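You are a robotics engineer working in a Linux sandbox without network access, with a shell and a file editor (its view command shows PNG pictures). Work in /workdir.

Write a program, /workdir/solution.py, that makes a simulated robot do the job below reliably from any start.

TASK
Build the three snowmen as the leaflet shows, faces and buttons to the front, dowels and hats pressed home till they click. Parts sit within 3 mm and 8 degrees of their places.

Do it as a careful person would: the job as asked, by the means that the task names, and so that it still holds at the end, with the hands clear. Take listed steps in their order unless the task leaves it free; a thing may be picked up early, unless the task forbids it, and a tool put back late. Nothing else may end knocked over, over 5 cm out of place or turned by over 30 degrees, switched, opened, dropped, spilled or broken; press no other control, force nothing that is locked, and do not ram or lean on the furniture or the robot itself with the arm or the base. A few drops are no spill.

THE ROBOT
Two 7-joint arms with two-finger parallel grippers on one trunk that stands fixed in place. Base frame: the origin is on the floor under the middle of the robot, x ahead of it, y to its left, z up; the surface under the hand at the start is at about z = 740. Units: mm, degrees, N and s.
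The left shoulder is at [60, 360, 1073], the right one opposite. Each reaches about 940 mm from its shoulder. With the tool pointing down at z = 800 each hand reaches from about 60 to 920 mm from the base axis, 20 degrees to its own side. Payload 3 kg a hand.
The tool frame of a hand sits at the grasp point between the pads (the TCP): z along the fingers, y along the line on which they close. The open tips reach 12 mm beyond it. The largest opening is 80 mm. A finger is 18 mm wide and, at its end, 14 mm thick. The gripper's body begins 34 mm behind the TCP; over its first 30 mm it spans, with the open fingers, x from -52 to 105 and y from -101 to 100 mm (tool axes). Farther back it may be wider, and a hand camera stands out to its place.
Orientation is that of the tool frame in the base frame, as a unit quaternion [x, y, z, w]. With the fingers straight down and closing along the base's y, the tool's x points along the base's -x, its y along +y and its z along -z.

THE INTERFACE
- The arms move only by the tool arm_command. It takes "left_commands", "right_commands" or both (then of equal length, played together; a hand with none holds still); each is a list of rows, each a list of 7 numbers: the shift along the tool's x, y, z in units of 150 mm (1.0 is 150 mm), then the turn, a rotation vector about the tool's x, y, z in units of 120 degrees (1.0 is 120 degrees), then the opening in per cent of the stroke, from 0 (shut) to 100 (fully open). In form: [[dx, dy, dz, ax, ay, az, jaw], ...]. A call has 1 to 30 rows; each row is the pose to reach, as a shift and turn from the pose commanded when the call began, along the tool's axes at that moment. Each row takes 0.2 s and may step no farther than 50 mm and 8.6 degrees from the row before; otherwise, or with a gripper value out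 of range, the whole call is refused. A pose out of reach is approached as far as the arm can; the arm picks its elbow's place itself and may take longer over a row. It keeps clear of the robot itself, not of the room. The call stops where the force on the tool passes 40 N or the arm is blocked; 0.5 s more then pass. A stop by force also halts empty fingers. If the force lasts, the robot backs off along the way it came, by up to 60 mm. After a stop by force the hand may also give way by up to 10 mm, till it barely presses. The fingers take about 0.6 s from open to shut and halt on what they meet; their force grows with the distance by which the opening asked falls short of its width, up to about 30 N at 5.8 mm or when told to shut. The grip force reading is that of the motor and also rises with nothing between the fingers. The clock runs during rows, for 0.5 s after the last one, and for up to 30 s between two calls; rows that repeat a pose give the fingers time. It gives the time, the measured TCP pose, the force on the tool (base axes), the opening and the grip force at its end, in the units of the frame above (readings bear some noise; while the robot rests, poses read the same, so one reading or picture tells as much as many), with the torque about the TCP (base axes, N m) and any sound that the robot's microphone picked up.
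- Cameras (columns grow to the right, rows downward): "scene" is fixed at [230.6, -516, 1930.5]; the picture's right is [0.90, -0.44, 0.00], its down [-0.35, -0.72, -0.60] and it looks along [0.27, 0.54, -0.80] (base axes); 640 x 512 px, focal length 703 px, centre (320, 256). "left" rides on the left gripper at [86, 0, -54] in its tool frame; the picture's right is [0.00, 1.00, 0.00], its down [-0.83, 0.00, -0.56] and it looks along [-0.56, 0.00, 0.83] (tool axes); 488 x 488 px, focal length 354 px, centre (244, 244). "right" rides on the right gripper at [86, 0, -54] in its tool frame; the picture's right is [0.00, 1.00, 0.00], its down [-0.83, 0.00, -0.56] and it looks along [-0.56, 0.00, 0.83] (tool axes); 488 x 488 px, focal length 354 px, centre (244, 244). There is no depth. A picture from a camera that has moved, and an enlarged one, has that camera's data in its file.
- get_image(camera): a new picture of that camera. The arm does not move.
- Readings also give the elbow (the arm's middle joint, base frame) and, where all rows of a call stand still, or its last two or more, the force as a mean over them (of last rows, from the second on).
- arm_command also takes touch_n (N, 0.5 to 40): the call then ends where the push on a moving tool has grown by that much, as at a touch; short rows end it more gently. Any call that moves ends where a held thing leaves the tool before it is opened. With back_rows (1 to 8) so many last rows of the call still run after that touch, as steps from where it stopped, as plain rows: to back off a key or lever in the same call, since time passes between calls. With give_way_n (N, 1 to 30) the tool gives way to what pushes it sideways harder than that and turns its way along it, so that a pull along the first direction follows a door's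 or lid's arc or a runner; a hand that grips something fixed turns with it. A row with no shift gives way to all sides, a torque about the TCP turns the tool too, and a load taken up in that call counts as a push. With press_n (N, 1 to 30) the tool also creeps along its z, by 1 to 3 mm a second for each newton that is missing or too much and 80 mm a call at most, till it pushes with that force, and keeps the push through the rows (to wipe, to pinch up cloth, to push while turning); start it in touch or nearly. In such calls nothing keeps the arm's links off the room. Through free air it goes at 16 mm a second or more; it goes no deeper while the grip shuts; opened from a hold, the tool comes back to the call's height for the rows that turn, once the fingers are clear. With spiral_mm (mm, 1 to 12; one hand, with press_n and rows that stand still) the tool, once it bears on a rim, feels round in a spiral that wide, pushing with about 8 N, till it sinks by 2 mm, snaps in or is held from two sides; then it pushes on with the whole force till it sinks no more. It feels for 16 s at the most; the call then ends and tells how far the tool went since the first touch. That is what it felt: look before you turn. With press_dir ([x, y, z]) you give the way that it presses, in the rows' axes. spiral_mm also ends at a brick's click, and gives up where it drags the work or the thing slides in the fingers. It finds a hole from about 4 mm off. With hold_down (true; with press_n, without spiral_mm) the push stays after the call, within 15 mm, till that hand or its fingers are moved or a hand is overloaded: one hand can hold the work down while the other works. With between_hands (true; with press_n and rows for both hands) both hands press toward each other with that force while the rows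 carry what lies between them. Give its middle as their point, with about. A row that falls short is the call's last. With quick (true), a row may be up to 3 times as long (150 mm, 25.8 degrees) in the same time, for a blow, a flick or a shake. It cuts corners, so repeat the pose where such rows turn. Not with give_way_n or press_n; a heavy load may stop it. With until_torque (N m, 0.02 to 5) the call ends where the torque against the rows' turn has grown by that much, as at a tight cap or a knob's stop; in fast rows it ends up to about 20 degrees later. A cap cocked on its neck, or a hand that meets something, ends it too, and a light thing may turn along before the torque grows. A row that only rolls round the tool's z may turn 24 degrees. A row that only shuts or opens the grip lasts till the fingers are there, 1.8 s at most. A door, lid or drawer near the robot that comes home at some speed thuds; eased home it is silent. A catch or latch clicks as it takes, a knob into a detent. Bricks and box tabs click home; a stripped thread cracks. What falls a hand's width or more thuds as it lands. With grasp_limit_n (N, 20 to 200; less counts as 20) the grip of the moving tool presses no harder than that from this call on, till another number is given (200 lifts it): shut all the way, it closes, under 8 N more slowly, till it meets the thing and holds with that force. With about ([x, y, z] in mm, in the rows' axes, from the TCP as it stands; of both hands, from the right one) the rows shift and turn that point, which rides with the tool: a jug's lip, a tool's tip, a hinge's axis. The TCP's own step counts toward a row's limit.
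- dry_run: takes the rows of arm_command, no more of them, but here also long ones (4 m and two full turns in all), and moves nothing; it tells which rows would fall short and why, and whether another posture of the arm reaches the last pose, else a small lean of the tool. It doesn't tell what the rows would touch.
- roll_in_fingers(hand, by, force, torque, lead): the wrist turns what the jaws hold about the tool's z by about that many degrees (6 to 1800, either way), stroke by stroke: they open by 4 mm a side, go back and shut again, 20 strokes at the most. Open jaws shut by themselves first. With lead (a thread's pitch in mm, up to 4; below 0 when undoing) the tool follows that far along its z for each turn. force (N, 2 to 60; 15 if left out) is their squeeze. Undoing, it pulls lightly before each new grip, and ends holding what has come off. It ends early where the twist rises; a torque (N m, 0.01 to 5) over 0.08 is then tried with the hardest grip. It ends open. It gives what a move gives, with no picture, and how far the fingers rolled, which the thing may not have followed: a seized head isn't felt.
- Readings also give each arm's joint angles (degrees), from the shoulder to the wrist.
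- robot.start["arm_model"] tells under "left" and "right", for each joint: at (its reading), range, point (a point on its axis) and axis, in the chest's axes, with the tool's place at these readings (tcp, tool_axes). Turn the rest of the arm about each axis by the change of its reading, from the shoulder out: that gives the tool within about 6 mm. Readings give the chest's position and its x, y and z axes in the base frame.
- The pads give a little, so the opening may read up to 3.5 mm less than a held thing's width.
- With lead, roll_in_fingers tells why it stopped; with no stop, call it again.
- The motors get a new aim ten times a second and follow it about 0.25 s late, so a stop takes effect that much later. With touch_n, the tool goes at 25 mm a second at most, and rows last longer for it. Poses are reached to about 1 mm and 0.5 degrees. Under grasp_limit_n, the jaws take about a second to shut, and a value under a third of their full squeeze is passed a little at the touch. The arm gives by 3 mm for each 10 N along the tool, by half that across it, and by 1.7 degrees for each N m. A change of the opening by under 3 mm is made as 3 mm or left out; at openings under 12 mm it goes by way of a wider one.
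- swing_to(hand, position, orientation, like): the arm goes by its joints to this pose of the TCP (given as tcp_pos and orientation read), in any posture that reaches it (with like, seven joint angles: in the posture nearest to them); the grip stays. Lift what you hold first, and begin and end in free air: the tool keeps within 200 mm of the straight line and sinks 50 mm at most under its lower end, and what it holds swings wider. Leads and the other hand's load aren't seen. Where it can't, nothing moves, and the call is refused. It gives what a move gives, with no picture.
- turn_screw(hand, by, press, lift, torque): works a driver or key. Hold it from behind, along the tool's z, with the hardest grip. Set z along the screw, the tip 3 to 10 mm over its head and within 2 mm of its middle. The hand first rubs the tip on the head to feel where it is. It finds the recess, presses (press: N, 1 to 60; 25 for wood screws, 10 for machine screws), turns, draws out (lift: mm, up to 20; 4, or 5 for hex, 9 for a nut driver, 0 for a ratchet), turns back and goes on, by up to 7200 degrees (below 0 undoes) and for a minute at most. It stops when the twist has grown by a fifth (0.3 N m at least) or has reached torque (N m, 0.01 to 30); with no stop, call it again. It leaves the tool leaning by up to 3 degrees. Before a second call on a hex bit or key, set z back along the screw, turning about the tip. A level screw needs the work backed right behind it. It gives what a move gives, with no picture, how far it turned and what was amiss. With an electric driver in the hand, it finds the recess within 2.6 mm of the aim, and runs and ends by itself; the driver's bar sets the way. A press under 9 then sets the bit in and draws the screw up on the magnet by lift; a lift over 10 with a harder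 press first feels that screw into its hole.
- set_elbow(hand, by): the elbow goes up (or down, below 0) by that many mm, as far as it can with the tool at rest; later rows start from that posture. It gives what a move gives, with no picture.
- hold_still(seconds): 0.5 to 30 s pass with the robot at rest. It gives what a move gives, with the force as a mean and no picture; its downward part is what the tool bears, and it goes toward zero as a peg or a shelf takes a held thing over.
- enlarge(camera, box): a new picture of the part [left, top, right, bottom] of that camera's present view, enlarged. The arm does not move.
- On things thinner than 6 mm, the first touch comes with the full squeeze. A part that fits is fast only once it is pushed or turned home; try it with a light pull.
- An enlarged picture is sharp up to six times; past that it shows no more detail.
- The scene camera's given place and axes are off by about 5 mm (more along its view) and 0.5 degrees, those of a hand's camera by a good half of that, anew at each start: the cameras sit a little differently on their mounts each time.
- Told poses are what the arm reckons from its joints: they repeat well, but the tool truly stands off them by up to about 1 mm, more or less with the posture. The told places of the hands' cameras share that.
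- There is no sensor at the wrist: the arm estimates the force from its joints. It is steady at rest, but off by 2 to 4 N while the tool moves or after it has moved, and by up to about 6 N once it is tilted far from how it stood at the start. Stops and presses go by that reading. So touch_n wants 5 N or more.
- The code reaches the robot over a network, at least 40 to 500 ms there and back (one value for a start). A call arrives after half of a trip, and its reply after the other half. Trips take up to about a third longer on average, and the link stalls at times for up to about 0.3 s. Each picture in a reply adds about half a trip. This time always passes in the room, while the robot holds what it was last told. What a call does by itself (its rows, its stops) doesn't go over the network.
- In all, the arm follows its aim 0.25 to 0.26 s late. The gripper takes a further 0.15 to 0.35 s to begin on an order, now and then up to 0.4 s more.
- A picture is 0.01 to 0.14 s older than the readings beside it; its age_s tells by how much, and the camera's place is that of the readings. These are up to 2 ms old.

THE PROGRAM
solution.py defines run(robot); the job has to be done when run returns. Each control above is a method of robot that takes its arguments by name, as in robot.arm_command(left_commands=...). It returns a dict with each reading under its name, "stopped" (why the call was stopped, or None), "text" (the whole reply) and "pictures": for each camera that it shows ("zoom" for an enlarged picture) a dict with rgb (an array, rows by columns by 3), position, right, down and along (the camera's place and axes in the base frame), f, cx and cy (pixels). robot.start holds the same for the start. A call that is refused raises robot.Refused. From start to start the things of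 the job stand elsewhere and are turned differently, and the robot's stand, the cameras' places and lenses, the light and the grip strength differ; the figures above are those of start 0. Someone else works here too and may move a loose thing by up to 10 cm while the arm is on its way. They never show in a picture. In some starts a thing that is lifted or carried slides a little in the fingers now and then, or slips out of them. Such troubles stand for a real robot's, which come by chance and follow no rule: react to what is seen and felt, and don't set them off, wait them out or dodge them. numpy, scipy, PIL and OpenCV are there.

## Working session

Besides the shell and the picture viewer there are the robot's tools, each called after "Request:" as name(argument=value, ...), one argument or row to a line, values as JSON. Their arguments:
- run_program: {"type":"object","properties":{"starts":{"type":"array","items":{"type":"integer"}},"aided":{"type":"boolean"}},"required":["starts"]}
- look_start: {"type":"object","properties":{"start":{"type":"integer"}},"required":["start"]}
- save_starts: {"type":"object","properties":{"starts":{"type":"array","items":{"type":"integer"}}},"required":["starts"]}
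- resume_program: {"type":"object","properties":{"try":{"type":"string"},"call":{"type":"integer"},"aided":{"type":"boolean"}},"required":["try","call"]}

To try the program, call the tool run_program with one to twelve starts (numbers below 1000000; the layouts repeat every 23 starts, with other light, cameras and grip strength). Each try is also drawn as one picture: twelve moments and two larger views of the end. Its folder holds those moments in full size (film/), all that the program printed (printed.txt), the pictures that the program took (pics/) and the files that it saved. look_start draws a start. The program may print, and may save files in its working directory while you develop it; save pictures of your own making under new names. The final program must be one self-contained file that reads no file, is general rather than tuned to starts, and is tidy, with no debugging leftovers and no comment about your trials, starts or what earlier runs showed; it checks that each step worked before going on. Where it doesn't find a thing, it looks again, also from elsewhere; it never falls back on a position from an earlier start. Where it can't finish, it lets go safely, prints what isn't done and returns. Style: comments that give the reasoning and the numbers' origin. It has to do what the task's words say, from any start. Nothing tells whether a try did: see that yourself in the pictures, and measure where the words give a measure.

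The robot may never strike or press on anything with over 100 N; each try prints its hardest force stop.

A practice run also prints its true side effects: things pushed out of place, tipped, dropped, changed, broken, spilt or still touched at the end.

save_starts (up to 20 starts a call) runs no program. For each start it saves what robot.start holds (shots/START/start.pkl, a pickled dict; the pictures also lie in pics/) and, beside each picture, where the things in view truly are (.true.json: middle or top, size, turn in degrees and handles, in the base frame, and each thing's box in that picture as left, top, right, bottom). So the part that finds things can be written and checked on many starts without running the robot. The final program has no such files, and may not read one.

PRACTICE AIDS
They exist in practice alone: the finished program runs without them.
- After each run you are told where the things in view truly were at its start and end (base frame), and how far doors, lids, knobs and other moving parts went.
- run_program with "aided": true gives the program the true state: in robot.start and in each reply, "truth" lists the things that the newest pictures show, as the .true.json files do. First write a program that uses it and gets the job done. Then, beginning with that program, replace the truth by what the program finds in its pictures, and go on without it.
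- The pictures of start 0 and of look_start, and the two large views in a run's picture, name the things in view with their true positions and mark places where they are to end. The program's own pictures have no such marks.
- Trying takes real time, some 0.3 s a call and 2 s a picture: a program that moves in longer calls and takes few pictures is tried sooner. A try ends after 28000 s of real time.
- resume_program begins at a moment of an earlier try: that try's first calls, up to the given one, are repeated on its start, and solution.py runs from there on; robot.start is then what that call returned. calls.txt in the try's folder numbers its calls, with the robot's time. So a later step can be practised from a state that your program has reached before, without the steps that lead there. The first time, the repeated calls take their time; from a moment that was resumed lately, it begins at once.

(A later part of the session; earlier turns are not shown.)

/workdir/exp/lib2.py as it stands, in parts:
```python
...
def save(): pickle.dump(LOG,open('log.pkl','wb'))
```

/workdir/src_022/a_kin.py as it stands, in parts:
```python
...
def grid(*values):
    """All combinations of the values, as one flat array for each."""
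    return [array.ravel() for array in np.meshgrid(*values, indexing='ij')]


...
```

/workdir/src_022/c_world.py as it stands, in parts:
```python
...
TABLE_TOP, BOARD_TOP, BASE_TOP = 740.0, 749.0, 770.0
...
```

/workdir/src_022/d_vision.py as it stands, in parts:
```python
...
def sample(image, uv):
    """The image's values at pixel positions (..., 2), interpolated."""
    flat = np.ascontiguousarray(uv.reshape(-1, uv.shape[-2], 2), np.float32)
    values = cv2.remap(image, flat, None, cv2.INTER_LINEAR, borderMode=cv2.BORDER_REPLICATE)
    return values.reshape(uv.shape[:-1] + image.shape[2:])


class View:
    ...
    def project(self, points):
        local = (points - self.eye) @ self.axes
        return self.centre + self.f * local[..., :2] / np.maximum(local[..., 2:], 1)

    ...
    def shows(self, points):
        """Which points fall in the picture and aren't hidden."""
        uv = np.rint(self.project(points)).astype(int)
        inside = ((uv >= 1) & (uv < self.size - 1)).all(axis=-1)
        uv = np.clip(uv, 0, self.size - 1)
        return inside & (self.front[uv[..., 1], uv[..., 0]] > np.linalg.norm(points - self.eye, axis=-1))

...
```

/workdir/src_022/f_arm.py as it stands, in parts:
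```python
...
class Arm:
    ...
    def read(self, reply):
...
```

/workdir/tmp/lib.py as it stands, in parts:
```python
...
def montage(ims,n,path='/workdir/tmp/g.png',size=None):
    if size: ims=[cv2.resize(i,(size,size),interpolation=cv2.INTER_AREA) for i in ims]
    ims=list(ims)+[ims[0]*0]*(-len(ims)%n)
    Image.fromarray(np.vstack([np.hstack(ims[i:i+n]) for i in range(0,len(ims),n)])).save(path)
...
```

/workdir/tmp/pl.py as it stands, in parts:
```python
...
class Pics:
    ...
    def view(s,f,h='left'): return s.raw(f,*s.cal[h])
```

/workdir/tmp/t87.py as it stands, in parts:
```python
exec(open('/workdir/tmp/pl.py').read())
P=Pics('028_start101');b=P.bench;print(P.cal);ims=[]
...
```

View /workdir/runs/031_start130/film.png

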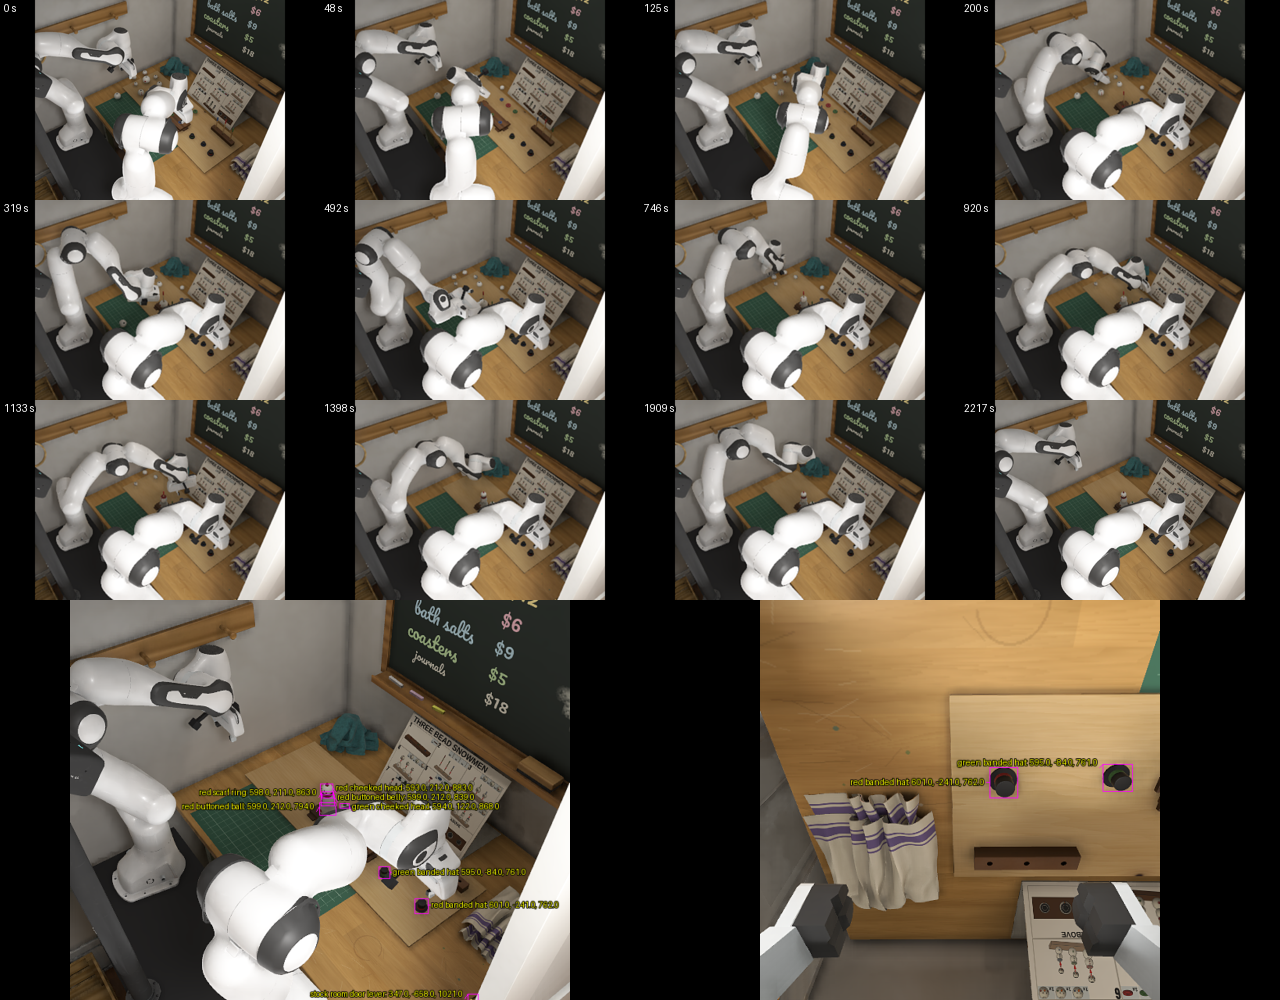

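```bash
cd /workdir && cat runs/031_start130/printed.txt; awk 'NR>=640' runs/031_start130/calls.txt | cut -c1-150 | head -150; ls runs/031_start130/pics | grep right | grep png | tr '\n' ' '
```

```text
The green ball: it has slipped out
The blue ball: it is no longer where it was
While looking for the red hat: no place for the camera
The red hat is not to be found.
While looking for the green hat: no place for the camera
The green hat is not to be found.
While looking for the red hat: no place for the camera
The red hat is not to be found.
While looking for the green hat: no place for the camera
The green hat is not to be found.
The blue hat: the snowman leans
Not done: red hat, green hat
640 1308.9 s get_image
641 1311.5 s swing_to
642 1313.7 s swing_to
643 1316.2 s swing_to
644 1316.8 s get_image
645 1319.8 s swing_to
646 1322.2 s swing_to
647 1322.7 s get_image
648 1327.0 s swing_to
649 1327.5 s get_image
650 1331.1 s swing_to
651 1333.4 s swing_to
652 1336.8 s swing_to
653 1339.1 s swing_to
654 1339.7 s get_image
655 1343.0 s swing_to
656 1343.7 s get_image
657 1346.5 s swing_to
658 1348.2 s swing_to
659 1348.7 s get_image
660 1351.2 s swing_to
661 1353.3 s swing_to
662 1355.0 s swing_to
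663 1357.4 s swing_to
664 1358.0 s get_image
665 1360.9 s swing_to
666 1362.8 s swing_to
667 1364.9 s swing_to
668 1367.0 s swing_to
669 1367.6 s get_image
670 1370.8 s swing_to
671 1373.5 s swing_to
672 1375.4 s swing_to
673 1375.9 s get_image
674 1378.4 s swing_to
675 1378.9 s get_image
676 1382.2 s swing_to
677 1384.0 s swing_to
678 1386.2 s swing_to
679 1388.0 s swing_to
680 1389.7 s swing_to
681 1391.8 s swing_to
682 1392.3 s get_image
683 1395.5 s swing_to
684 1397.7 s swing_to
685 1398.4 s get_image
686 1401.8 s swing_to
687 1403.6 s swing_to
688 1405.1 s swing_to
689 1405.6 s get_image
690 1407.9 s swing_to
691 1410.0 s swing_to
692 1411.8 s swing_to
693 1413.7 s swing_to
694 1415.9 s swing_to
695 1416.4 s get_image
696 1418.7 s swing_to
697 1421.5 s swing_to
698 1423.3 s swing_to
699 1424.7 s swing_to
700 1425.2 s get_image
701 1428.0 s swing_to
702 1428.5 s get_image
703 1431.6 s swing_to
704 1433.7 s swing_to
705 1435.6 s swing_to
706 1436.2 s get_image
707 1438.6 s swing_to
708 1440.7 s swing_to
709 1441.2 s get_image
710 1443.7 s swing_to
711 1446.2 s swing_to
712 1448.0 s swing_to
713 1448.7 s get_image
714 1450.3 s swing_to
715 1450.9 s get_image
716 1453.6 s swing_to
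717 1454.2 s get_image
718 1459.0 s swing_to
719 1461.6 s swing_to
720 1463.8 s swing_to
721 1464.2 s get_image
722 1466.8 s swing_to
723 1468.7 s swing_to
724 1469.2 s get_image
725 1472.3 s swing_to
726 1474.9 s swing_to
727 1475.5 s get_image
728 1480.2 s swing_to
729 1480.7 s get_image
730 1485.9 s swing_to
731 1489.3 s swing_to
732 1491.5 s swing_to
733 1494.4 s swing_to
734 1494.8 s enlarge
735 1497.4 s swing_to
736 1498.2 s get_image
737 1500.8 s swing_to
738 1501.3 s get_image
739 1503.2 s swing_to
740 1503.9 s get_image
741 1507.3 s swing_to
742 1509.5 s swing_to
743 1512.1 s swing_to
744 1512.7 s get_image
745 1515.5 s swing_to
746 1517.9 s swing_to
747 1518.5 s get_image
748 1522.4 s swing_to
749 1524.9 s swing_to
750 1528.0 s swing_to
751 1528.5 s get_image
752 1530.6 s swing_to
753 1531.1 s get_image
754 1534.0 s swing_to
755 1535.8 s swing_to
756 1538.0 s swing_to
757 1538.6 s get_image
758 1542.0 s swing_to
759 1542.7 s get_image
760 1545.7 s swing_to
761 1548.5 s swing_to
762 1551.0 s swing_to
763 1553.6 s swing_to
764 1554.3 s get_image
765 1557.9 s swing_to
766 1558.5 s get_image
767 1560.7 s swing_to
768 1562.5 s swing_to
769 1564.2 s swing_to
770 1566.0 s swing_to
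771 1567.5 s swing_to
772 1568.0 s get_image
773 1571.2 s swing_to
774 1573.1 s swing_to
775 1575.0 s swing_to
776 1576.8 s swing_to
777 1578.7 s swing_to
778 1579.3 s get_image
779 1583.4 s swing_to
780 1585.5 s swing_to
781 1586.9 s swing_to
782 1587.5 s get_image
783 1590.2 s swing_to
784 1592.2 s swing_to
785 1594.3 s swing_to
786 1596.4 s swing_to
787 1598.4 s swing_to
788 1598.9 s get_image
789 1601.4 s swing_to
000_right.png 046_right.png 049_right.png 058_right.png 074_right.png 083_right.png 097_right.png 1022_right.png 1033_right.png 1036_right.png 1040_right.png 1042_right.png 1044_right.png 1048_right.png 104_right.png 1062_right.png 1065_right.png 1067_right.png 1079_right.png 1081_right.png 1130_right.png 1143_right.png 1145_right.png 1148_right.png 1150_right.png 496_right.png 706_right.png 709_right.png 712_right.png 759_right.png 770_right.png 773_right.png 777_right.png 779_right.png 781_right.png 785_right.png 788_right.png 792_right.png 794_right.png 809_right.png 812_right.png 822_right.png 824_right.png 875_right.png 888_right.png 896_right.png 899_right.png 905_right.png 915_right.png 919_right.png 921_right.png 927_right.png 949_right.png 952_right.png 954_right.png 970_right.png 973_right.png 975_right.png 
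```

```bash
cd /workdir && cat src/f_arm.py
```

```text
# ---------------------------------------------------------------- one arm

class Trouble(Exception):
    """A step went wrong; the job looks again and tries anew."""


class Arm:
    """Moves one arm clear of the bench, and takes pictures with its camera."""

    # Starting postures for the search: three elbow swivels, both wrist bends, three rolls of the hand.
    SEEDS = np.array([(-swivel, 20, swivel, 115, bend, 50, roll)
                      for swivel in (-35, 0, 35) for bend in (-50, 50) for roll in (-165, -45, 75)], float)

    def __init__(self, robot, side, bench):
        self.robot, self.side, self.bench = robot, side, bench
        start = robot.start
        self.chain = Chain(start['arm_model'][side], start['chest position'], start['chest axes'])
        self.limbs = self.limb_spheres()
        self.other = None
        self.mount, self.white = np.zeros(6), NEUTRAL       # the camera's errors, till it is calibrated
        self.held = self.hold = None        # the thing in the fingers, and its pose in the tool frame
        self.pick = self.meant = None       # where it was taken, and the hold that was planned
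        self.jaw = self.gripped = WIDEST    # the opening asked for, and that read at the last grasp
        self.shunned = np.zeros((0, 7))     # postures that couldn't be got to, or that have led to a bump
        self.read(start)
        self.aim = self.p, self.R

    def limb_spheres(self):
        """Spheres round the links, as (link, spheres in the model's posture); sizes from pictures."""
        points, axes = self.chain.points, self.chain.axes
        shoulder, bend, elbow, wrist, flange = points[[1, 2, 3, 5, 6]]
        forearm = axes[4] * np.sign(axes[4] @ (wrist - elbow))
        back = -self.chain.tool_axes[:, 2]
        return [(2, np.array([(*shoulder + (bend - shoulder) * share, 65) for share in (0.5, 0.75, 1)])),
                (3, np.array([(*elbow + side * axes[3], 62) for side in (-50, 50)]
                             + [(*wrist - run * forearm, 62) for run in (240, 310, 380)])),
                (4, np.array([(*wrist - run * forearm - side * axes[5], 50)
                              for run, side in ((0, 0), (0, 75), (80, 75), (160, 50))])),
                (5, np.array([(*flange + run * back, 50) for run in (70, 115)]))]

    def spheres(self, q):
        R, t = self.chain.links(q)
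        return np.concatenate([carried(balls, t[:, link], R[:, link]) for link, balls in self.limbs], axis=1)

    def body(self):
        """Spheres round the whole arm as it stands now."""
        hand = np.array([(0, y, -70, 50) for y in (-65, 0, 65)] + [(0, 0, -15, 55), (85, 0, -65, 30)], float)
        return np.vstack([self.spheres(self.q)[0], carried(hand, self.p, self.R)])

    def read(self, reply):
        self.p = np.array(reply[self.side + '_tcp_pos'], float)
        self.R = Rotation.from_quat(reply[self.side + '_orientation']).as_matrix()
        self.q = np.array(reply[self.side + '_joint angles'], float)
        self.width, self.squeeze = reply[self.side + '_grip_width'], reply[self.side + '_finger_force']
        if self.held:
            self.held.p, self.held.R = self.p + self.R @ self.hold[0], self.R @ self.hold[1]
        return reply

    def has_lost(self):
        """The fingers close further once a hard part has left them; a soft one pushes back with about 2 N."""
        return self.squeeze < 0.55 if self.held.shape.is_soft else self.width < self.gripped / 2

    # ---- planning

    def limb_room(self, q):
        """Clearance of the links, less 15 mm since the elbow doesn't follow the plan exactly."""
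        balls, others = self.spheres(q), np.vstack([TRUNK, self.other.body(), self.bench.balls([self.held])])
        return np.minimum(self.bench.room(balls), between(balls, others)) - 15

    def clearance(self, q):
        """Clearance of the whole arm and what it holds, in each posture."""
        p, R = self.chain.tool(q)
        hand = carried(np.array([(0, y, -60, 75) for y in (-50, 50)], float), p, R)
        least = [self.limb_room(q), between(hand, np.vstack([TRUNK, self.other.body()])),
                 self.bench.hand_room(p, R, max(self.jaw, self.width), [self.held])]
        if self.held:
            balls = carried(carried(self.held.shape.balls, *self.hold), p, R)
            least += [self.bench.room(balls), between(balls, self.bench.balls([self.held]))]
        return np.min(least, axis=0)

    def reaches(self, p, R):
        """A quick first test of tool poses, by the wrist, which lies 207 mm behind the TCP.

        It has to be within the 807 mm that the arm's links add up to, and clear of the furniture.
        """
        wrist = p - 207 * R[..., 2]
        room = np.min([box.distance(self.bench.local(wrist)) for box in OBSTACLES], axis=0)
        return (np.linalg.norm(wrist - self.chain.points[1], axis=-1) < 800) & (room > 60)

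    def postures(self, p, R, way=()):
        """For each tool pose: a posture that reaches it, and its cost (inf if there is none).

        With `way`, a list of shifts from the poses, the tool has to pass all these places in straight
        moves, and the posture is that at the last. The cost is seconds of travel plus a toll for strained joints.
        """
        chain = self.chain
        wrist = p - 207 * R[:, :, 2] - chain.points[1]
        heading = np.degrees(np.arctan2(wrist[:, 1], wrist[:, 0])) * chain.axes[0, 2]
        seeds = self.SEEDS + heading[:, None, None] * np.eye(7)[0]
        seeds = np.concatenate([seeds, np.broadcast_to(self.q, (len(p), 1, 7))], axis=1)
        pose = np.repeat(np.nonzero(self.reaches(p, R))[0], seeds.shape[1])
        q, toll = seeds[np.unique(pose)].reshape(-1, 7), np.zeros(len(pose))
        best, cost = np.zeros((len(p), 7)), np.full(len(p), np.inf)
        for i, shift in enumerate([0, *way]):
            if not len(q):
                return best, cost
            q, miss = chain.solve(q, (p + shift)[pose], R[pose], 6 if i else 24, keep=6 if i else 9)
            pose, q, toll = (values[miss < 1] for values in (pose, q, toll))
            if len(q):
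                room = self.limb_room(q)
                margin = np.minimum(q - chain.low, chain.high - q)
                strain = (np.maximum(0, 25 - margin) ** 2).sum(axis=1) / 100
                strain += np.maximum(0, 30 - room) / 15 + np.maximum(0, 8 - room)
                toll = np.maximum(toll, strain)
                pose, q, toll = (values[room > 0] for values in (pose, q, toll))
        # Postures near the seeds' plain one keep the elbow up and the moves between them short.
        total = toll + np.abs(q - self.q).max(axis=1, initial=0) / 40 + (np.abs(q[:, 2]) + np.abs(q[:, 4]) / 2) / 60
        total += np.maximum(0, np.abs(q[:, 2]) - 75) / 4 + 40 * (cdist(q, self.shunned, 'chebyshev') < 14).sum(axis=1)
        for i in np.argsort(-total):
            best[pose[i]], cost[pose[i]] = q[i], total[i]
        return best, cost

    def swing_room(self, a, b):
        """Least clearance while the joints go straight from a to b, but for that near a tight start or end."""
        q = np.linspace(a, b, 3 + int(np.abs(b - a).max() / 2))     # 2 degrees move the hand by up to 30 mm
        room = self.clearance(q)
        at_ends, tight = room[[0, -1]], np.minimum(room[1:], room[:-1]) < 30
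        if room.min() > 0 and tight.any():
            finer = np.linspace(q[:-1][tight], q[1:][tight], 5)[1:4].reshape(-1, 7)
            q, room = np.vstack([q, finer]), np.append(room, self.clearance(finer))
        # The arm strays from the line by next to nothing at its ends, and the more the farther from them.
        due = (at_ends - 1.5 + 0.5 * cdist(q, [a, b], 'chebyshev')).min(axis=1)
        return room[room < due].min(initial=FAR)

    def detours(self, goal, spread, random):
        """Postures at both ends of a swing and in between, with the tool raised and moved aside by chance."""
        shares = np.vstack([np.zeros((8, 7)), np.ones((8, 7)), random.uniform(0.1, 0.9, (16, 7))])
        q = self.q + (goal - self.q) * shares
        p, R = self.chain.tool(q)
        p += random.normal(0, spread, p.shape) + random.uniform(20, 240, (len(p), 1)) * Z
        return self.chain.solve(q + random.normal(0, spread / 8, q.shape), p, R, 8, keep=6)[0]

    def route(self, goal, refused=()):
        """The quickest chain of free swings to a posture. Where it finds none, it tries wider and passes closer."""
        random = np.random.default_rng(len(refused))
        nodes, rooms = np.array([self.q, goal]), {}
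        for spread, margin in (0, 22), (20, 22), (50, 22), (70, 16), (90, 11), (90, 7), (120, 4):
            if spread:
                nodes = np.vstack([nodes, self.detours(goal, spread, random)])
            room = self.clearance(nodes)
            seconds = 1.5 + cdist(nodes, nodes, 'chebyshev') / 40       # as timed: 40 degrees a second
            seconds[2 + np.nonzero(room[2:] < margin)[0]] = np.inf
            for ends in refused:
                start, end = cdist(ends, nodes, 'chebyshev') < 4
                seconds[np.ix_(end, start)] = np.inf
            # Only the swings of the best chain so far are tested; 60 tests take about a second.
            for _ in range(60):
                before = dijkstra(seconds, indices=1, return_predecessors=True)[1]
                if before[0] < 0:
                    break
                path = [0]
                while path[-1] != 1:
                    path.append(before[path[-1]])
                for a, b in zip(path, path[1:]):
                    if (a, b) not in rooms:
                        rooms[a, b] = self.swing_room(nodes[a], nodes[b])
                    if rooms[a, b] < margin:
                        seconds[b, a] = np.inf
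                        break
                else:
                    return [q for a, b in zip(path, path[1:]) for q in self.split(nodes[a], nodes[b])]
        self.shun(goal)
        raise Trouble('no free way for the arm')

    def split(self, a, b):
        """A swing in as many parts as keep the tool within the 200 mm aside and 50 mm down that swing_to allows.

        The robot may also change the tool's lean evenly and not as the joints would; the two have to be alike.
        """
        p, R = self.chain.tool(np.linspace(a, b, 15))
        aside = np.linalg.norm(p - np.linspace(p[0], p[-1], 15), axis=1).max()
        down = p[[0, -1], 2].min() - p[:, 2].min()
        if aside < 170 and down < 35 and angle(R[:, 2], np.linspace(R[0, 2], R[-1, 2], 15)).max() < 4:
            return [b]
        return self.split(a, (a + b) / 2) + self.split((a + b) / 2, b)

    # ---- moving

    def swing(self, goal):
        """Goes through free air to a posture, by another way if the robot refuses one."""
        refused = []
        while len(refused) < 4:
            for q in self.route(goal, refused):
                before = self.q
                try:
                    stopped = self.swing_straight(q)
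                except self.robot.Refused:
                    refused.append([before, q])
                    break
                if stopped and 'left the tool' not in stopped:
                    # It has met something unknown, and backs off the way it came.
                    self.shun(goal)
                    with suppress(self.robot.Refused):
                        self.swing_straight(before)
                if stopped:
                    raise Trouble(stopped)
            else:
                return
        self.shun(goal)
        raise Trouble('the robot refuses the way')

    def swing_straight(self, q):
        """Returns why the move was stopped, if it was."""
        (p,), (R,) = self.chain.tool(q)
        reply = self.read(self.robot.swing_to(hand=self.side, position=p.tolist(), like=q.tolist(),
                                              orientation=Rotation.from_matrix(R).as_quat().tolist()))
        self.aim = (self.p, self.R) if reply['stopped'] else (p, R)
        return reply['stopped']

    def hang_at(self, place):
        """Brings the hand to a place, its fingers down and its camera toward the trunk."""
        if np.linalg.norm(self.p - place) > 10:
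            (q,), (cost,) = self.postures(np.array([place], float), hand_axes([180], [0]))
            if np.isinf(cost):
                raise Trouble(f'the {self.side} arm cannot get out of the way')
            self.swing(q)

    def shun(self, q):
        self.shunned = np.vstack([self.shunned, q])

    def line(self, p, R=None, pace=30.0, jaw=None, **options):
        """Goes straight to a pose by `pace` mm a row at most, there sets the opening if one is given."""
        p0, R0 = self.aim
        R = R0 if R is None else R
        shift, spin = (p - p0) @ R0, turn_between(R0, R) @ R0
        count = int(min(np.ceil(max(np.linalg.norm(shift) / pace, np.linalg.norm(spin) / 6)), 29))
        steps = [((i + 1) / count, self.jaw) for i in range(count)]
        if jaw is not None or not steps:
            self.jaw = self.jaw if jaw is None else min(jaw, WIDEST)
            steps.append((1, self.jaw))
        rows = [[*(share * shift / 150).tolist(), *(share * spin / 120).tolist(), 100 * float(opening) / WIDEST]
                for share, opening in steps]
        reply = self.read(self.robot.arm_command(**{self.side + '_commands': rows}, **options))
        # Rows count from the pose last commanded; a stop or a press makes that the pose reached.
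        self.aim = (self.p, self.R) if reply['stopped'] or 'press_n' in options else (p, R)
        return reply

    def feel(self, p, R=None, force=7, pace=30.0):
        """Goes straight toward a pose till it meets something.

        The force reading jumps by some newtons as a move begins, so a stop far from the goal is tried again.
        """
        last = np.inf
        while True:
            reply = self.line(p, R, pace, touch_n=force)
            left = np.linalg.norm(self.p - p)
            if not reply['stopped'] or left < 3 or left > last - 1.5 or 'left the tool' in reply['stopped']:
                return reply
            last = left

    def holding(self, p, R):
        """The tool's pose when the part that it holds has this one."""
        tool = R @ self.hold[1].T
        return p - tool @ self.hold[0], tool

    def grip(self, jaw):
        return self.line(self.aim[0], jaw=jaw)

    def pinch(self, width):
        """Grips a soft part with about 2 N. Where the fingers overshoot or press too little, they try again."""
        for share in 0.91, 0.895, 0.895, 0.88:
            replies = [self.grip(jaw) for jaw in (width + 1, share * width, share * width)]
            if self.width > (share - 0.01) * width and self.squeeze > 1.4 and not replies[-1]['stopped']:
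                return

    # ---- looking

    def view(self, point=None, radius=None):
        """A picture from this hand: the whole one, or one enlarged to show `radius` round a point."""
        if point is None:
            reply = self.robot.get_image(camera=self.side)
        else:
            lean = self.R @ turn(Y, -CAMERA_LEAN)
            local = (point - self.p - self.R @ CAMERA_PLACE) @ lean
            half = int(np.clip(354 * (radius + 4) / max(local[2], 1), 42, 244))
            middle = np.clip(244 + 354 * np.array([local[1], -local[0]]) / max(local[2], 1), half, 488 - half)
            left, top = int(middle[0]) - half, int(middle[1]) - half
            reply = self.robot.enlarge(camera=self.side, box=[left, top, left + 2 * half, top + 2 * half])
        return self.seen(reply['pictures'][self.side if point is None else 'zoom'])

    def seen(self, picture):
        """The camera is placed by the tool's reading, so that the arm's own small errors cancel in a grasp."""
        view = View(dict(picture, position=self.p + self.R @ CAMERA_PLACE), self.mount, self.white)
        for box in fingers(self.width):
            grown = box.middle + (box.grid() - box.middle) * (1 + 1.2 / box.half)
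            view.paint(view.robot, self.p + grown @ self.R.T, 1)
        others = self.other.body()
        view.discs(view.robot, others, np.ones(len(others)))
        view.hide(self.bench.balls())
        return view

    def camera_poses(self, point, azimuth, elevation, distance):
        """Tool poses whose camera looks at the point along these headings and dips; both ways up."""
        R = np.concatenate([hand_axes(azimuth + 180, elevation - 90 + CAMERA_LEAN),
                            hand_axes(azimuth, 90 - elevation + CAMERA_LEAN)])
        sight = np.tile(direction(azimuth, -elevation) * np.reshape(distance, (-1, 1)), (2, 1))
        return point - sight - R @ CAMERA_PLACE, R
```

```bash
cd /workdir && cd runs/031_start130/pics && python3 /workdir/tmp/grid.py /workdir/tmp/g.png 3 046_right.png 049_right.png 496_right.png 706_right.png 709_right.png 712_right.png; ls | grep png | sort -n | awk -F_ '$1>=480 && $1<=730' | tr '\n' ' '; sed -n 360,422p /workdir/src/e_find.py; sed -n 1,60p /workdir/src/e_find.py
```

```text
480_zoom.png 485_zoom.png 492_zoom.png 495_zoom.png 496_right.png 502_left.png 509_left.png 518_zoom.png 520_zoom.png 522_left.png 532_left.png 541_zoom.png 543_zoom.png 546_left.png 550_left.png 553_left.png 563_left.png 566_left.png 572_zoom.png 574_zoom.png 577_left.png 580_left.png 582_left.png 592_left.png 595_left.png 601_zoom.png 603_zoom.png 606_left.png 610_left.png 614_left.png 624_left.png 627_left.png 632_zoom.png 636_left.png 642_left.png 650_zoom.png 654_left.png 661_left.png 671_zoom.png 674_zoom.png 677_left.png 684_left.png 692_zoom.png 694_zoom.png 696_left.png 698_left.png 700_left.png 702_left.png 706_right.png 709_right.png 712_right.png 717_left.png 719_left.png 722_left.png 727_left.png         thing.p = refit(bench, thing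, views).p
    return support


def triangulate(bench, views, material, p):
    """The middle of the free patch of a material near p, from the pictures that show it; None if only one does."""
    rays = [view.ray(np.argwhere((view.share[material] > 0.5) & open_table(view, bench))[:, ::-1]) for view in views]
    for reach in 40, 30, 25:
        across, eyes = [], []
        for view, all_rays in zip(views, rays):
            near = all_rays[np.linalg.norm(np.cross(all_rays, p - view.eye), axis=1) < reach]
            if len(near) * view.pixel(p) ** 2 > 40:
                middle = unit(near.mean(axis=0))
                across.append(np.eye(3) - np.outer(middle, middle))
                eyes.append(view.eye)
        if len(eyes) < 2:
            return None
        p = np.linalg.solve(sum(across) + 1e-3 * np.eye(3), np.einsum('nij,nj->i', across, eyes) + 1e-3 * p)
    return p


def laid(bench, shape, p, R):
    """The pose nearest to (p, R) in which a part lies still on the surface under it."""
    axis = R[:, 2]
    rest = min(shape.rests, key=lambda tilt: abs(tilt - angle(axis, Z)))
    R = align(axis, direction(np.degrees(np.arctan2(axis[1], axis[0])), 90 - rest)) @ R
    return np.append(p[:2], bench.ground(p) + shape.stand(R)), R


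def read_part(bench, views, shapes, near):
    """The scarf, hat or dowel near a place, in whatever pose it has fallen, from close pictures; or None."""
    middle = triangulate(bench, views, shapes[0].pieces[-1].material, near)
    if middle is None:
        return None
    guesses = [(shape, middle - axis * (shape.painted[0].span[0] + shape.high) / 2, align(Z, axis))
               for shape in shapes for axis in np.vstack([dome(60)] if shape.is_soft else [dome(60), -dome(60)])]
    guesses.sort(key=lambda guess: -sum(view.cover(guess[0].painted, *guess[1:]) for view in views))
    # A neighbour of the same colour draws the middle aside, so it is also tried upright just where it was expected.
    guesses[7:] = [(shape, *laid(bench, shape, p, np.eye(3))) for shape in shapes for p in (middle, near)]
    found = []
    for shape, p, R in guesses:
        p, R, _, _ = fit(shape.painted, p, R, views, 5.0, (10, 10, 10), tilt_slack=12)
        # The short painted tip leaves a dowel's slope in doubt; the faint bare shaft has to settle it.
        for slope in (-14, -7, 0, 7, 14) if shape.kind == 'dowel' else [0]:
            sloped = turn(unit(np.cross(Z, R[:, 2]) + 1e-9), slope) @ R
            found.append((0.0, shape, fit(shape.pieces, p, sloped, views, 5.0, (10, 10, 10), tilt_slack=12)))
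        # Most parts lie flat and don't lean on anything, and then their height and tilt are known exactly.
        for slack in 12, 3, 0.01:
            result = fit(shape.pieces, *laid(bench, shape, p, R), views, 5.0, (10, 10, 0.1), tilt_slack=slack)
            p, R = result.p, result.R
        found.append((0.12, shape, result))
    # A true fit has some 80 % of its outline borne out; one with less is only taken after a third picture.
    best, most, least = None, 0.0, 0.75 if len(views) < 3 else 0.45
    for bonus, shape, (p, R, support, _) in found:
        thing, alike = Thing(shape, p, R), np.mean([view.match(shape.pieces, p, R)[1] for view in views])
        # It can neither be sunk into the table nor hang in the air.
        balls = thing.balls()[None]
        rests = bench.room(balls, SURFACES)[0] > -5 and min(bench.room(balls)[0], between(balls, bench.balls())[0]) < 2
        if rests and support > least and alike > 0.5 and support + alike + bonus > most:
            best, most = thing, support + alike + bonus
    if best and len(shapes) > 1:
        best.named = band_shows(best, views)
    return best


# ---------------------------------------------------------------- finding the base and the parts

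LEAST_DIP = 0.3     # a line of sight that sinks by less than this share of its length places things badly


def find_base(view):
    """Origin and axes of the base, from three painted rings in a row at the right distances; or None."""
    spots = []
    for colour in COLOURS:
        places = [(view.at_height(blob.mean(axis=0), BASE_TOP), len(blob)) for blob in view.blobs(colour)]
        spots.append([place for place, area in places if 100 < area * view.pixel(place) ** 2 < 700])
    found, least = None, 7.0
    for red, green, blue in product(*spots):
        origin, along = (red + blue) / 2 * (1, 1, 0), unit(red - blue)
        expected = origin + BASE_TOP * Z + np.outer(list(SOCKET_ALONG.values()), along)
        error = np.linalg.norm(expected - (red, green, blue), axis=1).max()
        if error < least:
            found, least = (origin, np.column_stack([np.cross(along, Z), along, Z])), error
    return found


def find_socket(view, colour, near, reach=4.0):
    return fit(disc(colour, SOCKET_RING), near, np.eye(3), [view], reach, slack=(20, 20, 0.01), swell_slack=0.5)


def calibrate(views, bench):
    """A camera's mount error, and the base's pose with it, from the rings in pictures from several sides."""
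    seen = []
    for view in views:
        origin, axes = find_base(view) or (bench.origin, bench.axes)
        for colour, along in SOCKET_ALONG.items():
            ring = find_socket(view, colour, origin + along * axes[:, 1] + BASE_TOP * Z)
            if ring.support > 0.7 and view.shows(ring.p + circle(SOCKET_RING, 8)).all():
                seen.append((view, along, view.project(ring.p)))
    if len(seen) < 9:
        return None

    def misses(x):
        """In units of what is to be expected: 0.3 mm for a ring, and the mount's and the table's given errors."""
        out = [x[:3] / (3, 3, 6), x[3:6] / 0.35, [(x[8] - BASE_TOP) / 0.7]]
        for view, along, uv in seen:
            view.remount(x[:6])
            ring = x[6:9] + along * direction(90 + x[9], 0)
            out.append((view.project(ring) - uv) * view.pixel(ring) / 0.3)
        return np.concatenate(out)

    heading = np.degrees(np.arctan2(bench.axes[1, 0], bench.axes[0, 0]))
    x = least_squares(misses, np.r_[np.zeros(6), bench.point(0, 0, BASE_TOP), heading], loss='soft_l1', f_scale=2).x
    return x[:6], x[6:9] * (1, 1, 0), turn(Z, x[9])


def white_in(views, bench):
    """How a camera sees white in this light. The board round the base tells, as it is lit like the parts."""
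    x, y = grid((-95, -80, -65, 65, 80, 95), np.arange(-150, 150, 6))
    points = bench.origin + np.column_stack([x, y, BOARD_TOP + 0 * x]) @ bench.axes.T
    board = np.median(np.vstack([sample(view.rgb, view.project(points))[view.shows(points)] for view in views]), axis=0)
    return NEUTRAL * board / board[1] / BOARD_TINT
```

View /workdir/tmp/g.png

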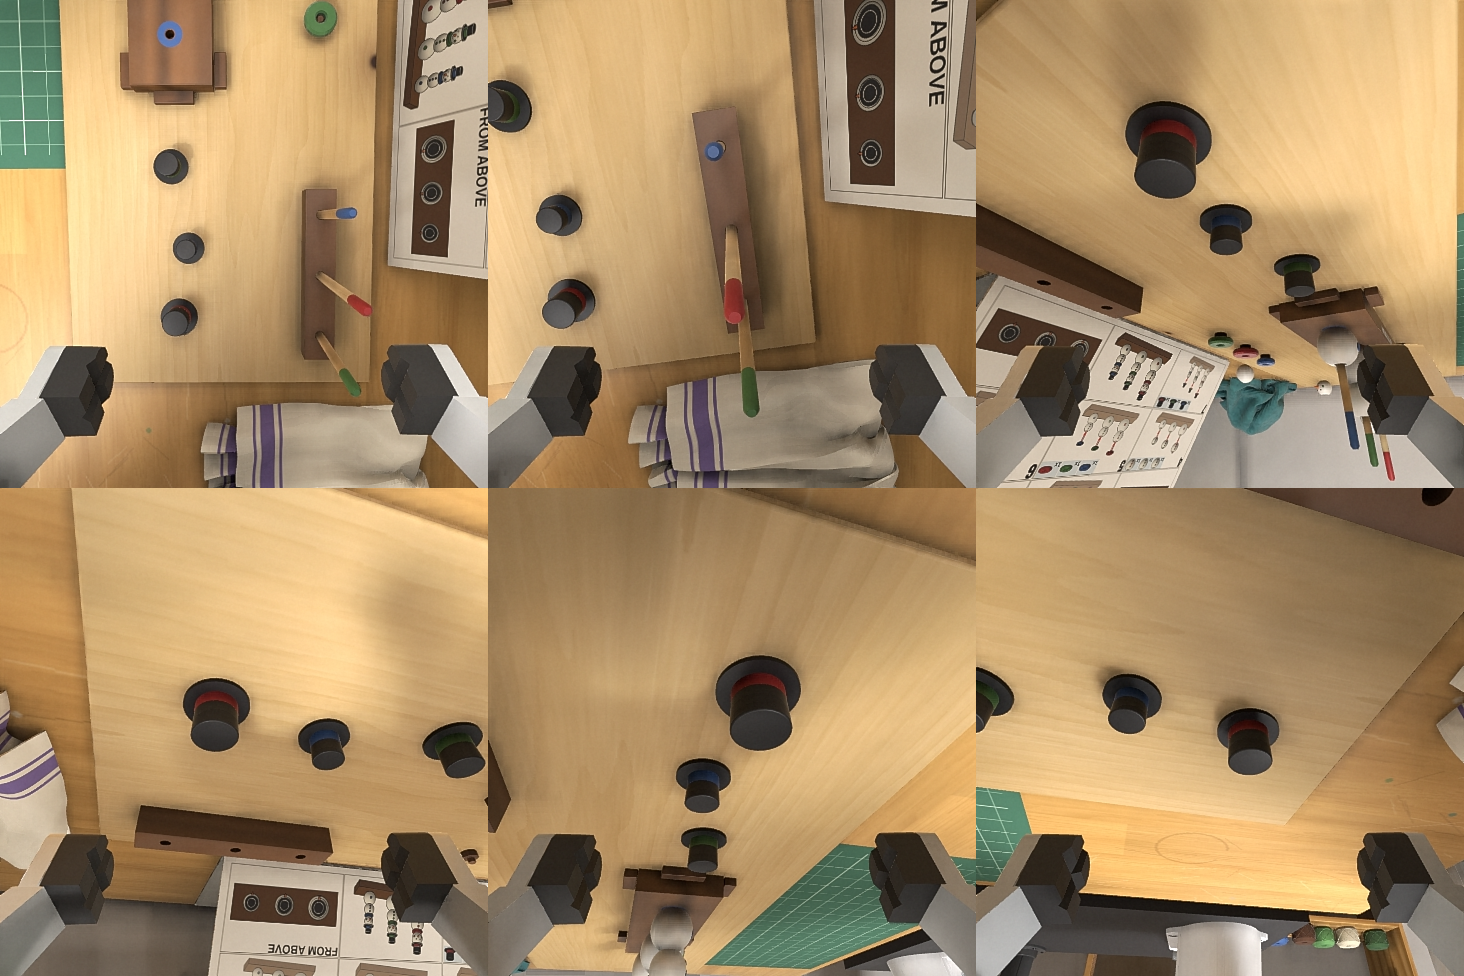

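```bash
cd /workdir && cat tmp/lib.py && cat > tmp/t90.py <<'E'
exec(open('/workdir/tmp/pl.py').read())
P=Pics('031_start130')
print({h:(np.round(m,2),np.round(w)) for h,(m,w) in P.cal.items()})
ims=[]
for f in ['046_right','706_right','709_right','712_right']:
    v=P.view(f,'right')
    ims.append(np.hstack([np.clip(v.rgb,0,255).astype(np.uint8),np.repeat((255*v.share['hat']).astype(np.uint8)[...,None],3,2)]))
    raw=np.array(Image.open(P.d+f+'.png').convert('RGB'))
    for nm,pt in (('top',(601,-241,774.)),):
        u=np.rint(v.project(np.array(pt))).astype(int);print(f,nm,raw[u[1],u[0]],np.round(v.rgb[u[1],u[0]]),v.share['hat'][u[1],u[0]])
Image.fromarray(np.vstack([np.hstack(ims[:2]),np.hstack(ims[2:])])).save('tmp/g.png')
E
python3 tmp/t90.py
```

```text
import pickle,json,sys,time,glob
for _f in sorted(glob.glob('/workdir/src/*.py')): exec(compile(open(_f).read(),_f,'exec'))
from PIL import Image
np.set_printoptions(suppress=True,precision=2,linewidth=200)
def overlay(view,items,rgb=None):
    im=np.clip(view.rgb if rgb is None else rgb,0,255).astype(np.uint8).copy()
    for pieces,p,R in items:
        for m,P,N in view.outline(pieces,p,R):
            for u in view.project(P): cv2.circle(im,tuple(np.rint(u*8).astype(int)),7,(255,0,255),-1,cv2.LINE_AA,3)
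    return im
def montage(ims,n,path='/workdir/tmp/g.png',size=None):
    if size: ims=[cv2.resize(i,(size,size),interpolation=cv2.INTER_AREA) for i in ims]
    ims=list(ims)+[ims[0]*0]*(-len(ims)%n)
    Image.fromarray(np.vstack([np.hstack(ims[i:i+n]) for i in range(0,len(ims),n)])).save(path)
def truth(s):
    T={}
    for c in ['scene','left','right']:
        for t in json.load(open(f'/workdir/shots/{s}/pics/000_{c}.true.json'))['things']: T[t['name']]=t
    return T
def start(s): return pickle.load(open(f'/workdir/shots/{s}/start.pkl','rb'))
def logview(l,mount=np.zeros(6),white=np.full(3,185.)):
    h=l['cam'];r=l['read'];p=np.array(r[h+'_tcp_pos']);R=Rotation.from_quat(r[h+'_orientation']).as_matrix()
    v=View(dict(l,position=p+R@CAMERA_PLACE),mount,white)
    for box in fingers(r[h+'_grip_width']):
        v.paint(v.robot,p+(box.middle+(box.grid()-box.middle)*(1+1.2/box.half))@R.T,1)
    v.hide(np.zeros((0,4)));v.tool=p,R
    return v
exec(open('/workdir/tmp/rp.py').read())
import re
class Run:
    """Views of a logged run, with the mounts that it had found."""
    def __init__(s,run):
        s.d,s.S,s.L=load(run);s.start=s.S;s.bench=b=Bench();s.arms={h:Arm(s,h,b) for h in('left','right')}
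        s.arms['left'].other,s.arms['right'].other=s.arms['right'],s.arms['left']
        for h,l in zip(('left','right'),[l for l in open(s.d+'/dev.txt') if ' calibrate [' in l]):
            m=re.search(r'calibrate (\[.*?\]) \[(.*?)\] (\S+)',l);s.arms[h].mount=np.array(eval(m[1]));b.origin=np.array(m[2].split(),float);b.axes=turn(Z,float(m[3]))
        for h,a in s.arms.items():
            rgb=s.S['pictures'][h]['rgb'];w=np.median(np.hstack([rgb[405:425,2:12],rgb[405:425,476:486]]).reshape(-1,3),axis=0);a.old_white=w*np.sqrt(200/w[1])
            calls=[i for i,(n,k,x) in enumerate(s.L,1) if n in('get_image','enlarge') and k['camera']==h][:4]
            if calls: a.white=white_in([s.view(i) for i in calls],b)
    def view(s,i):
        r=next((r for n,k,r in s.L[:i][::-1] if not isinstance(r,str) and 'left_tcp_pos' in r),s.S)
        for a in s.arms.values(): a.read(r)
        s.arm=s.arms[s.L[i-1][1]['camera']]
        return s.arm.seen(pic(s.d,s.L,i))
    def truth(s,i):
        T={}
        for n,k,r in s.L[:i]:
            if not isinstance(r,str):
                for t in r.get('truth') or []: T[t['name']]=t
        return T
def restore(run,i):
    """Bench things as at the last observe at or before call i."""
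    snap=pickle.load(open(run.d+'/snap.pkl','rb'));k=max(j for j in snap if j<=i);run.bench.things=[]
    for kind,col,p,R,named,oriented,built,pixel,ex in snap[k]:
        t=Thing(SHAPES[kind,col],p,R);t.named,t.oriented,t.built,t.pixel,t.examined=named,oriented,built,pixel,ex;run.bench.things.append(t)
    return k
{'left': (array([ 1.02,  0.32,  5.16, -0.07, -0.09,  0.01]), array([202., 200., 182.])), 'right': (array([-1.33,  1.31, -0.19,  0.06,  0.06,  0.1 ]), array([182., 200., 201.]))}
046_right top [82 79 78] [91. 80. 79.] 0.05706392
706_right top [53 50 48] [57. 49. 47.] 0.4896397
709_right top [52 50 47] [59. 50. 48.] 0.45176837
712_right top [72 69 69] [79. 69. 68.] 0.19311202
```

View /workdir/tmp/g.png

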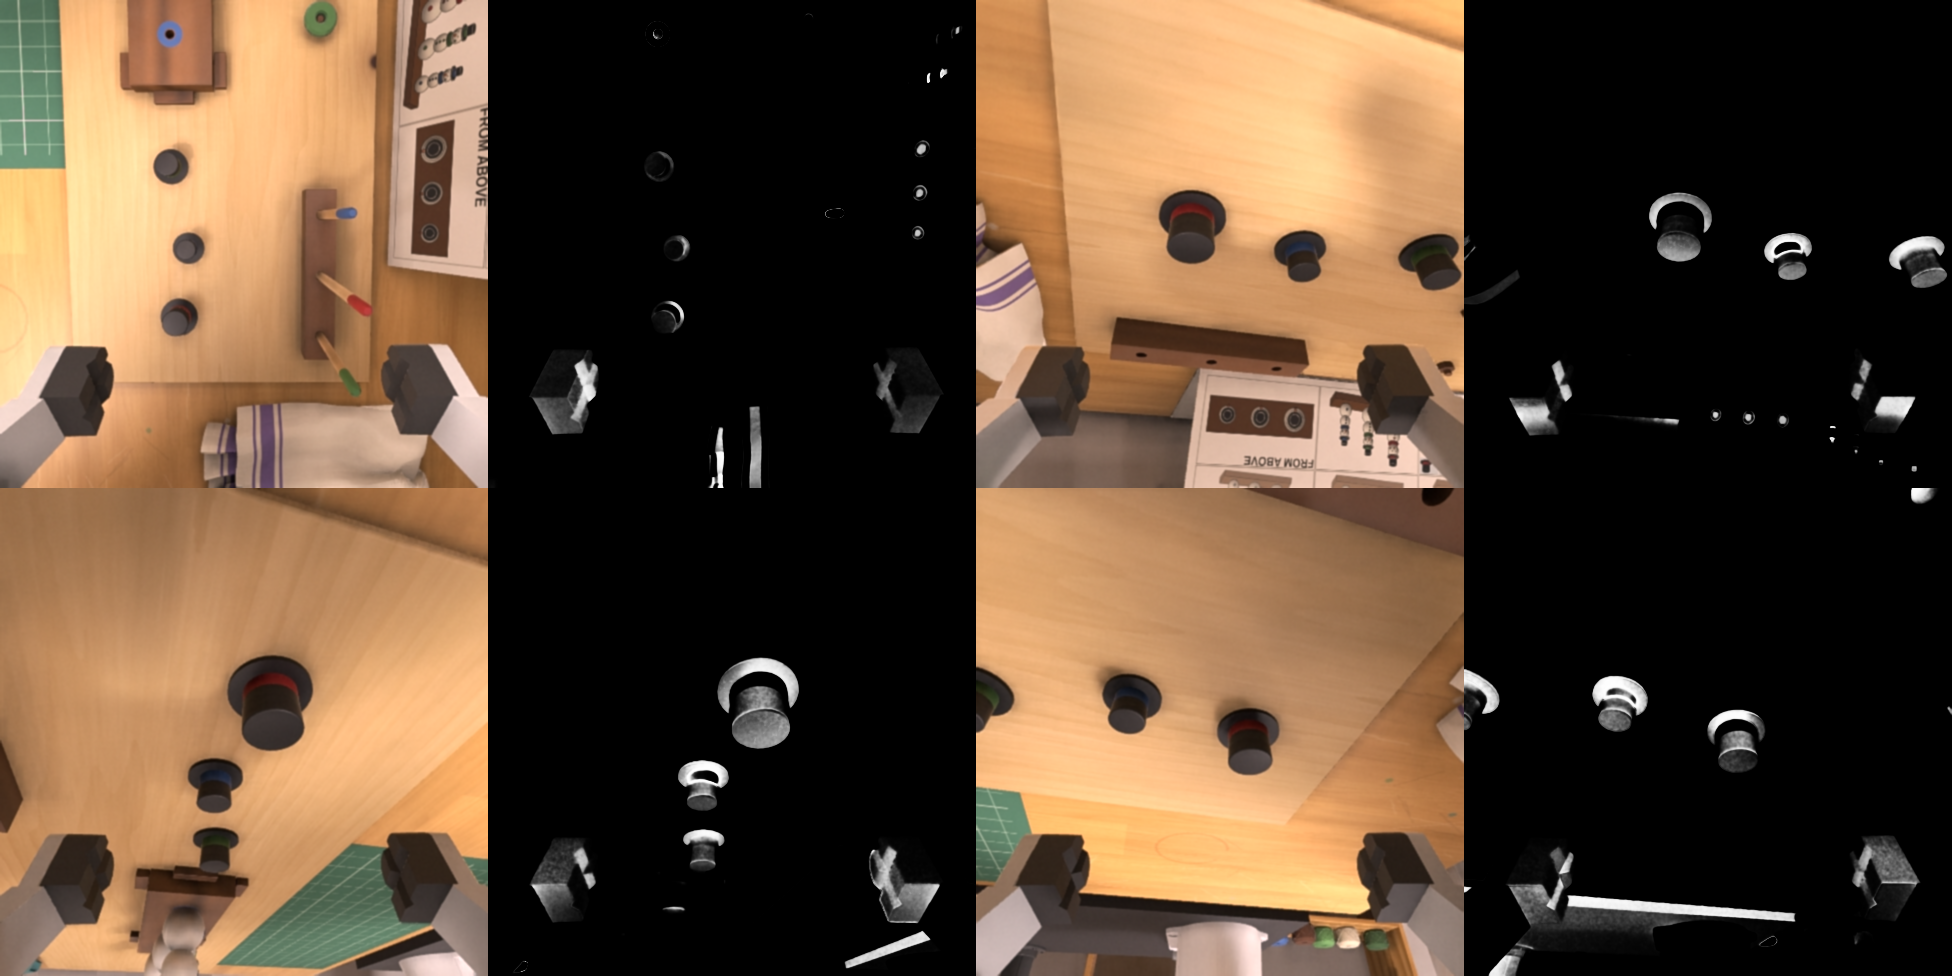

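```bash
cd /workdir && cat > tmp/t91.py <<'E'
exec(open('/workdir/tmp/pl.py').read())
P=Pics('031_start130')
z=[f for f in P.fs if 'zoom' in f][:8];print(z)
ims=[]
for f in z:
    v=P.raw(f);b=P.bench
    x, y = grid((-95, -80, -65, 65, 80, 95), np.arange(-150, 150, 6))
    points = b.origin + np.column_stack([x, y, BOARD_TOP + 0 * x]) @ b.axes.T
    s=sample(v.rgb, v.project(points))[v.shows(points)]
    m=np.median(s,0);print(f,len(s),np.round(m),np.round(m/m[1],3),np.round(np.percentile(s[:,0],[5,25,75,95])))
    lo=s[s[:,1]<np.percentile(s[:,1],25)];m=np.median(lo,0);print('    dark',np.round(m),np.round(m/m[1],3))
    ims.append(np.clip(v.rgb,0,255).astype(np.uint8))
montage(ims,4,size=400)
E
python3 tmp/t91.py; ls runs | tr '\n' ' '; du -sh runs
```

```text
['004_zoom', '007_zoom', '010_zoom', '014_zoom', '035_zoom', '038_zoom', '041_zoom', '044_zoom']
004_zoom 300 [138. 113.  73.] [1.22 1.   0.64] [119. 133. 166. 189.]
    dark [124. 100.  65.] [1.24 1.   0.65]
007_zoom 247 [145. 119.  76.] [1.22 1.   0.64] [127. 135. 154. 178.]
    dark [129. 104.  67.] [1.24 1.   0.65]
010_zoom 252 [149. 121.  77.] [1.23 1.   0.64] [132. 137. 152. 187.]
    dark [135. 109.  70.] [1.23 1.   0.64]
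014_zoom 258 [146. 120.  80.] [1.21 1.   0.66] [129. 140. 177. 192.]
    dark [130. 107.  70.] [1.21 1.   0.66]
035_zoom 300 [255. 237. 169.] [1.08 1.   0.71] [254. 254. 255. 255.]
    dark [255. 229. 161.] [1.11 1.   0.71]
038_zoom 252 [254. 228. 159.] [1.12 1.   0.7 ] [218. 245. 255. 255.]
    dark [223. 184. 125.] [1.21 1.   0.68]
041_zoom 252 [254. 231. 160.] [1.1  1.   0.69] [213. 228. 255. 255.]
    dark [218. 179. 119.] [1.22 1.   0.67]
044_zoom 252 [255. 225. 161.] [1.13 1.   0.71] [252. 254. 255. 255.]
    dark [254. 214. 152.] [1.19 1.   0.71]
003_start3 004_start3 005_start3 006_start1 006_start22 007_start0 008_start0 009_start0 010_start0 011_start0 011_start10 011_start5 012_start0 012_start18 012_start2 012_start3 012_start4 012_start9 013_start18 013_start3 014_start0 014_start1 014_start11 014_start15 014_start21 014_start22 014_start4 014_start7 015_start24 015_start29 015_start30 015_start31 015_start34 015_start35 015_start36 015_start37 015_start38 015_start39 015_start40 015_start44 016_start46 016_start48 016_start49 016_start50 016_start51 016_start55 016_start56 016_start64 016_start65 016_start66 017_start46 017_start48 017_start49 017_start50 017_start51 017_start53 017_start55 017_start56 017_start60 017_start64 017_start65 017_start66 018_start69 018_start70 018_start71 018_start72 018_start73 018_start74 018_start75 018_start76 018_start77 018_start78 018_start79 018_start80 026_start1007 026_start1021 026_start1115 026_start72 026_start74 026_start79 026_start81 026_start82 026_start83 026_start84 026_start85 026_start86 027_start100 027_start87 027_start88 027_start89 027_start90 027_start91 027_start92 027_start93 027_start94 027_start96 027_start98 027_start99 028_start101 028_start102 028_start103 028_start104 028_start105 028_start106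 028_start107 028_start108 028_start109 028_start110 028_start111 028_start112 029_start107 030_start100 030_start101 030_start107 030_start113 030_start114 030_start115 030_start116 030_start117 030_start118 030_start119 030_start120 030_start121 031_start122 031_start123 031_start124 031_start125 031_start126 031_start127 031_start128 031_start129 031_start130 031_start131 031_start132 031_start133 6.6G	runs
```

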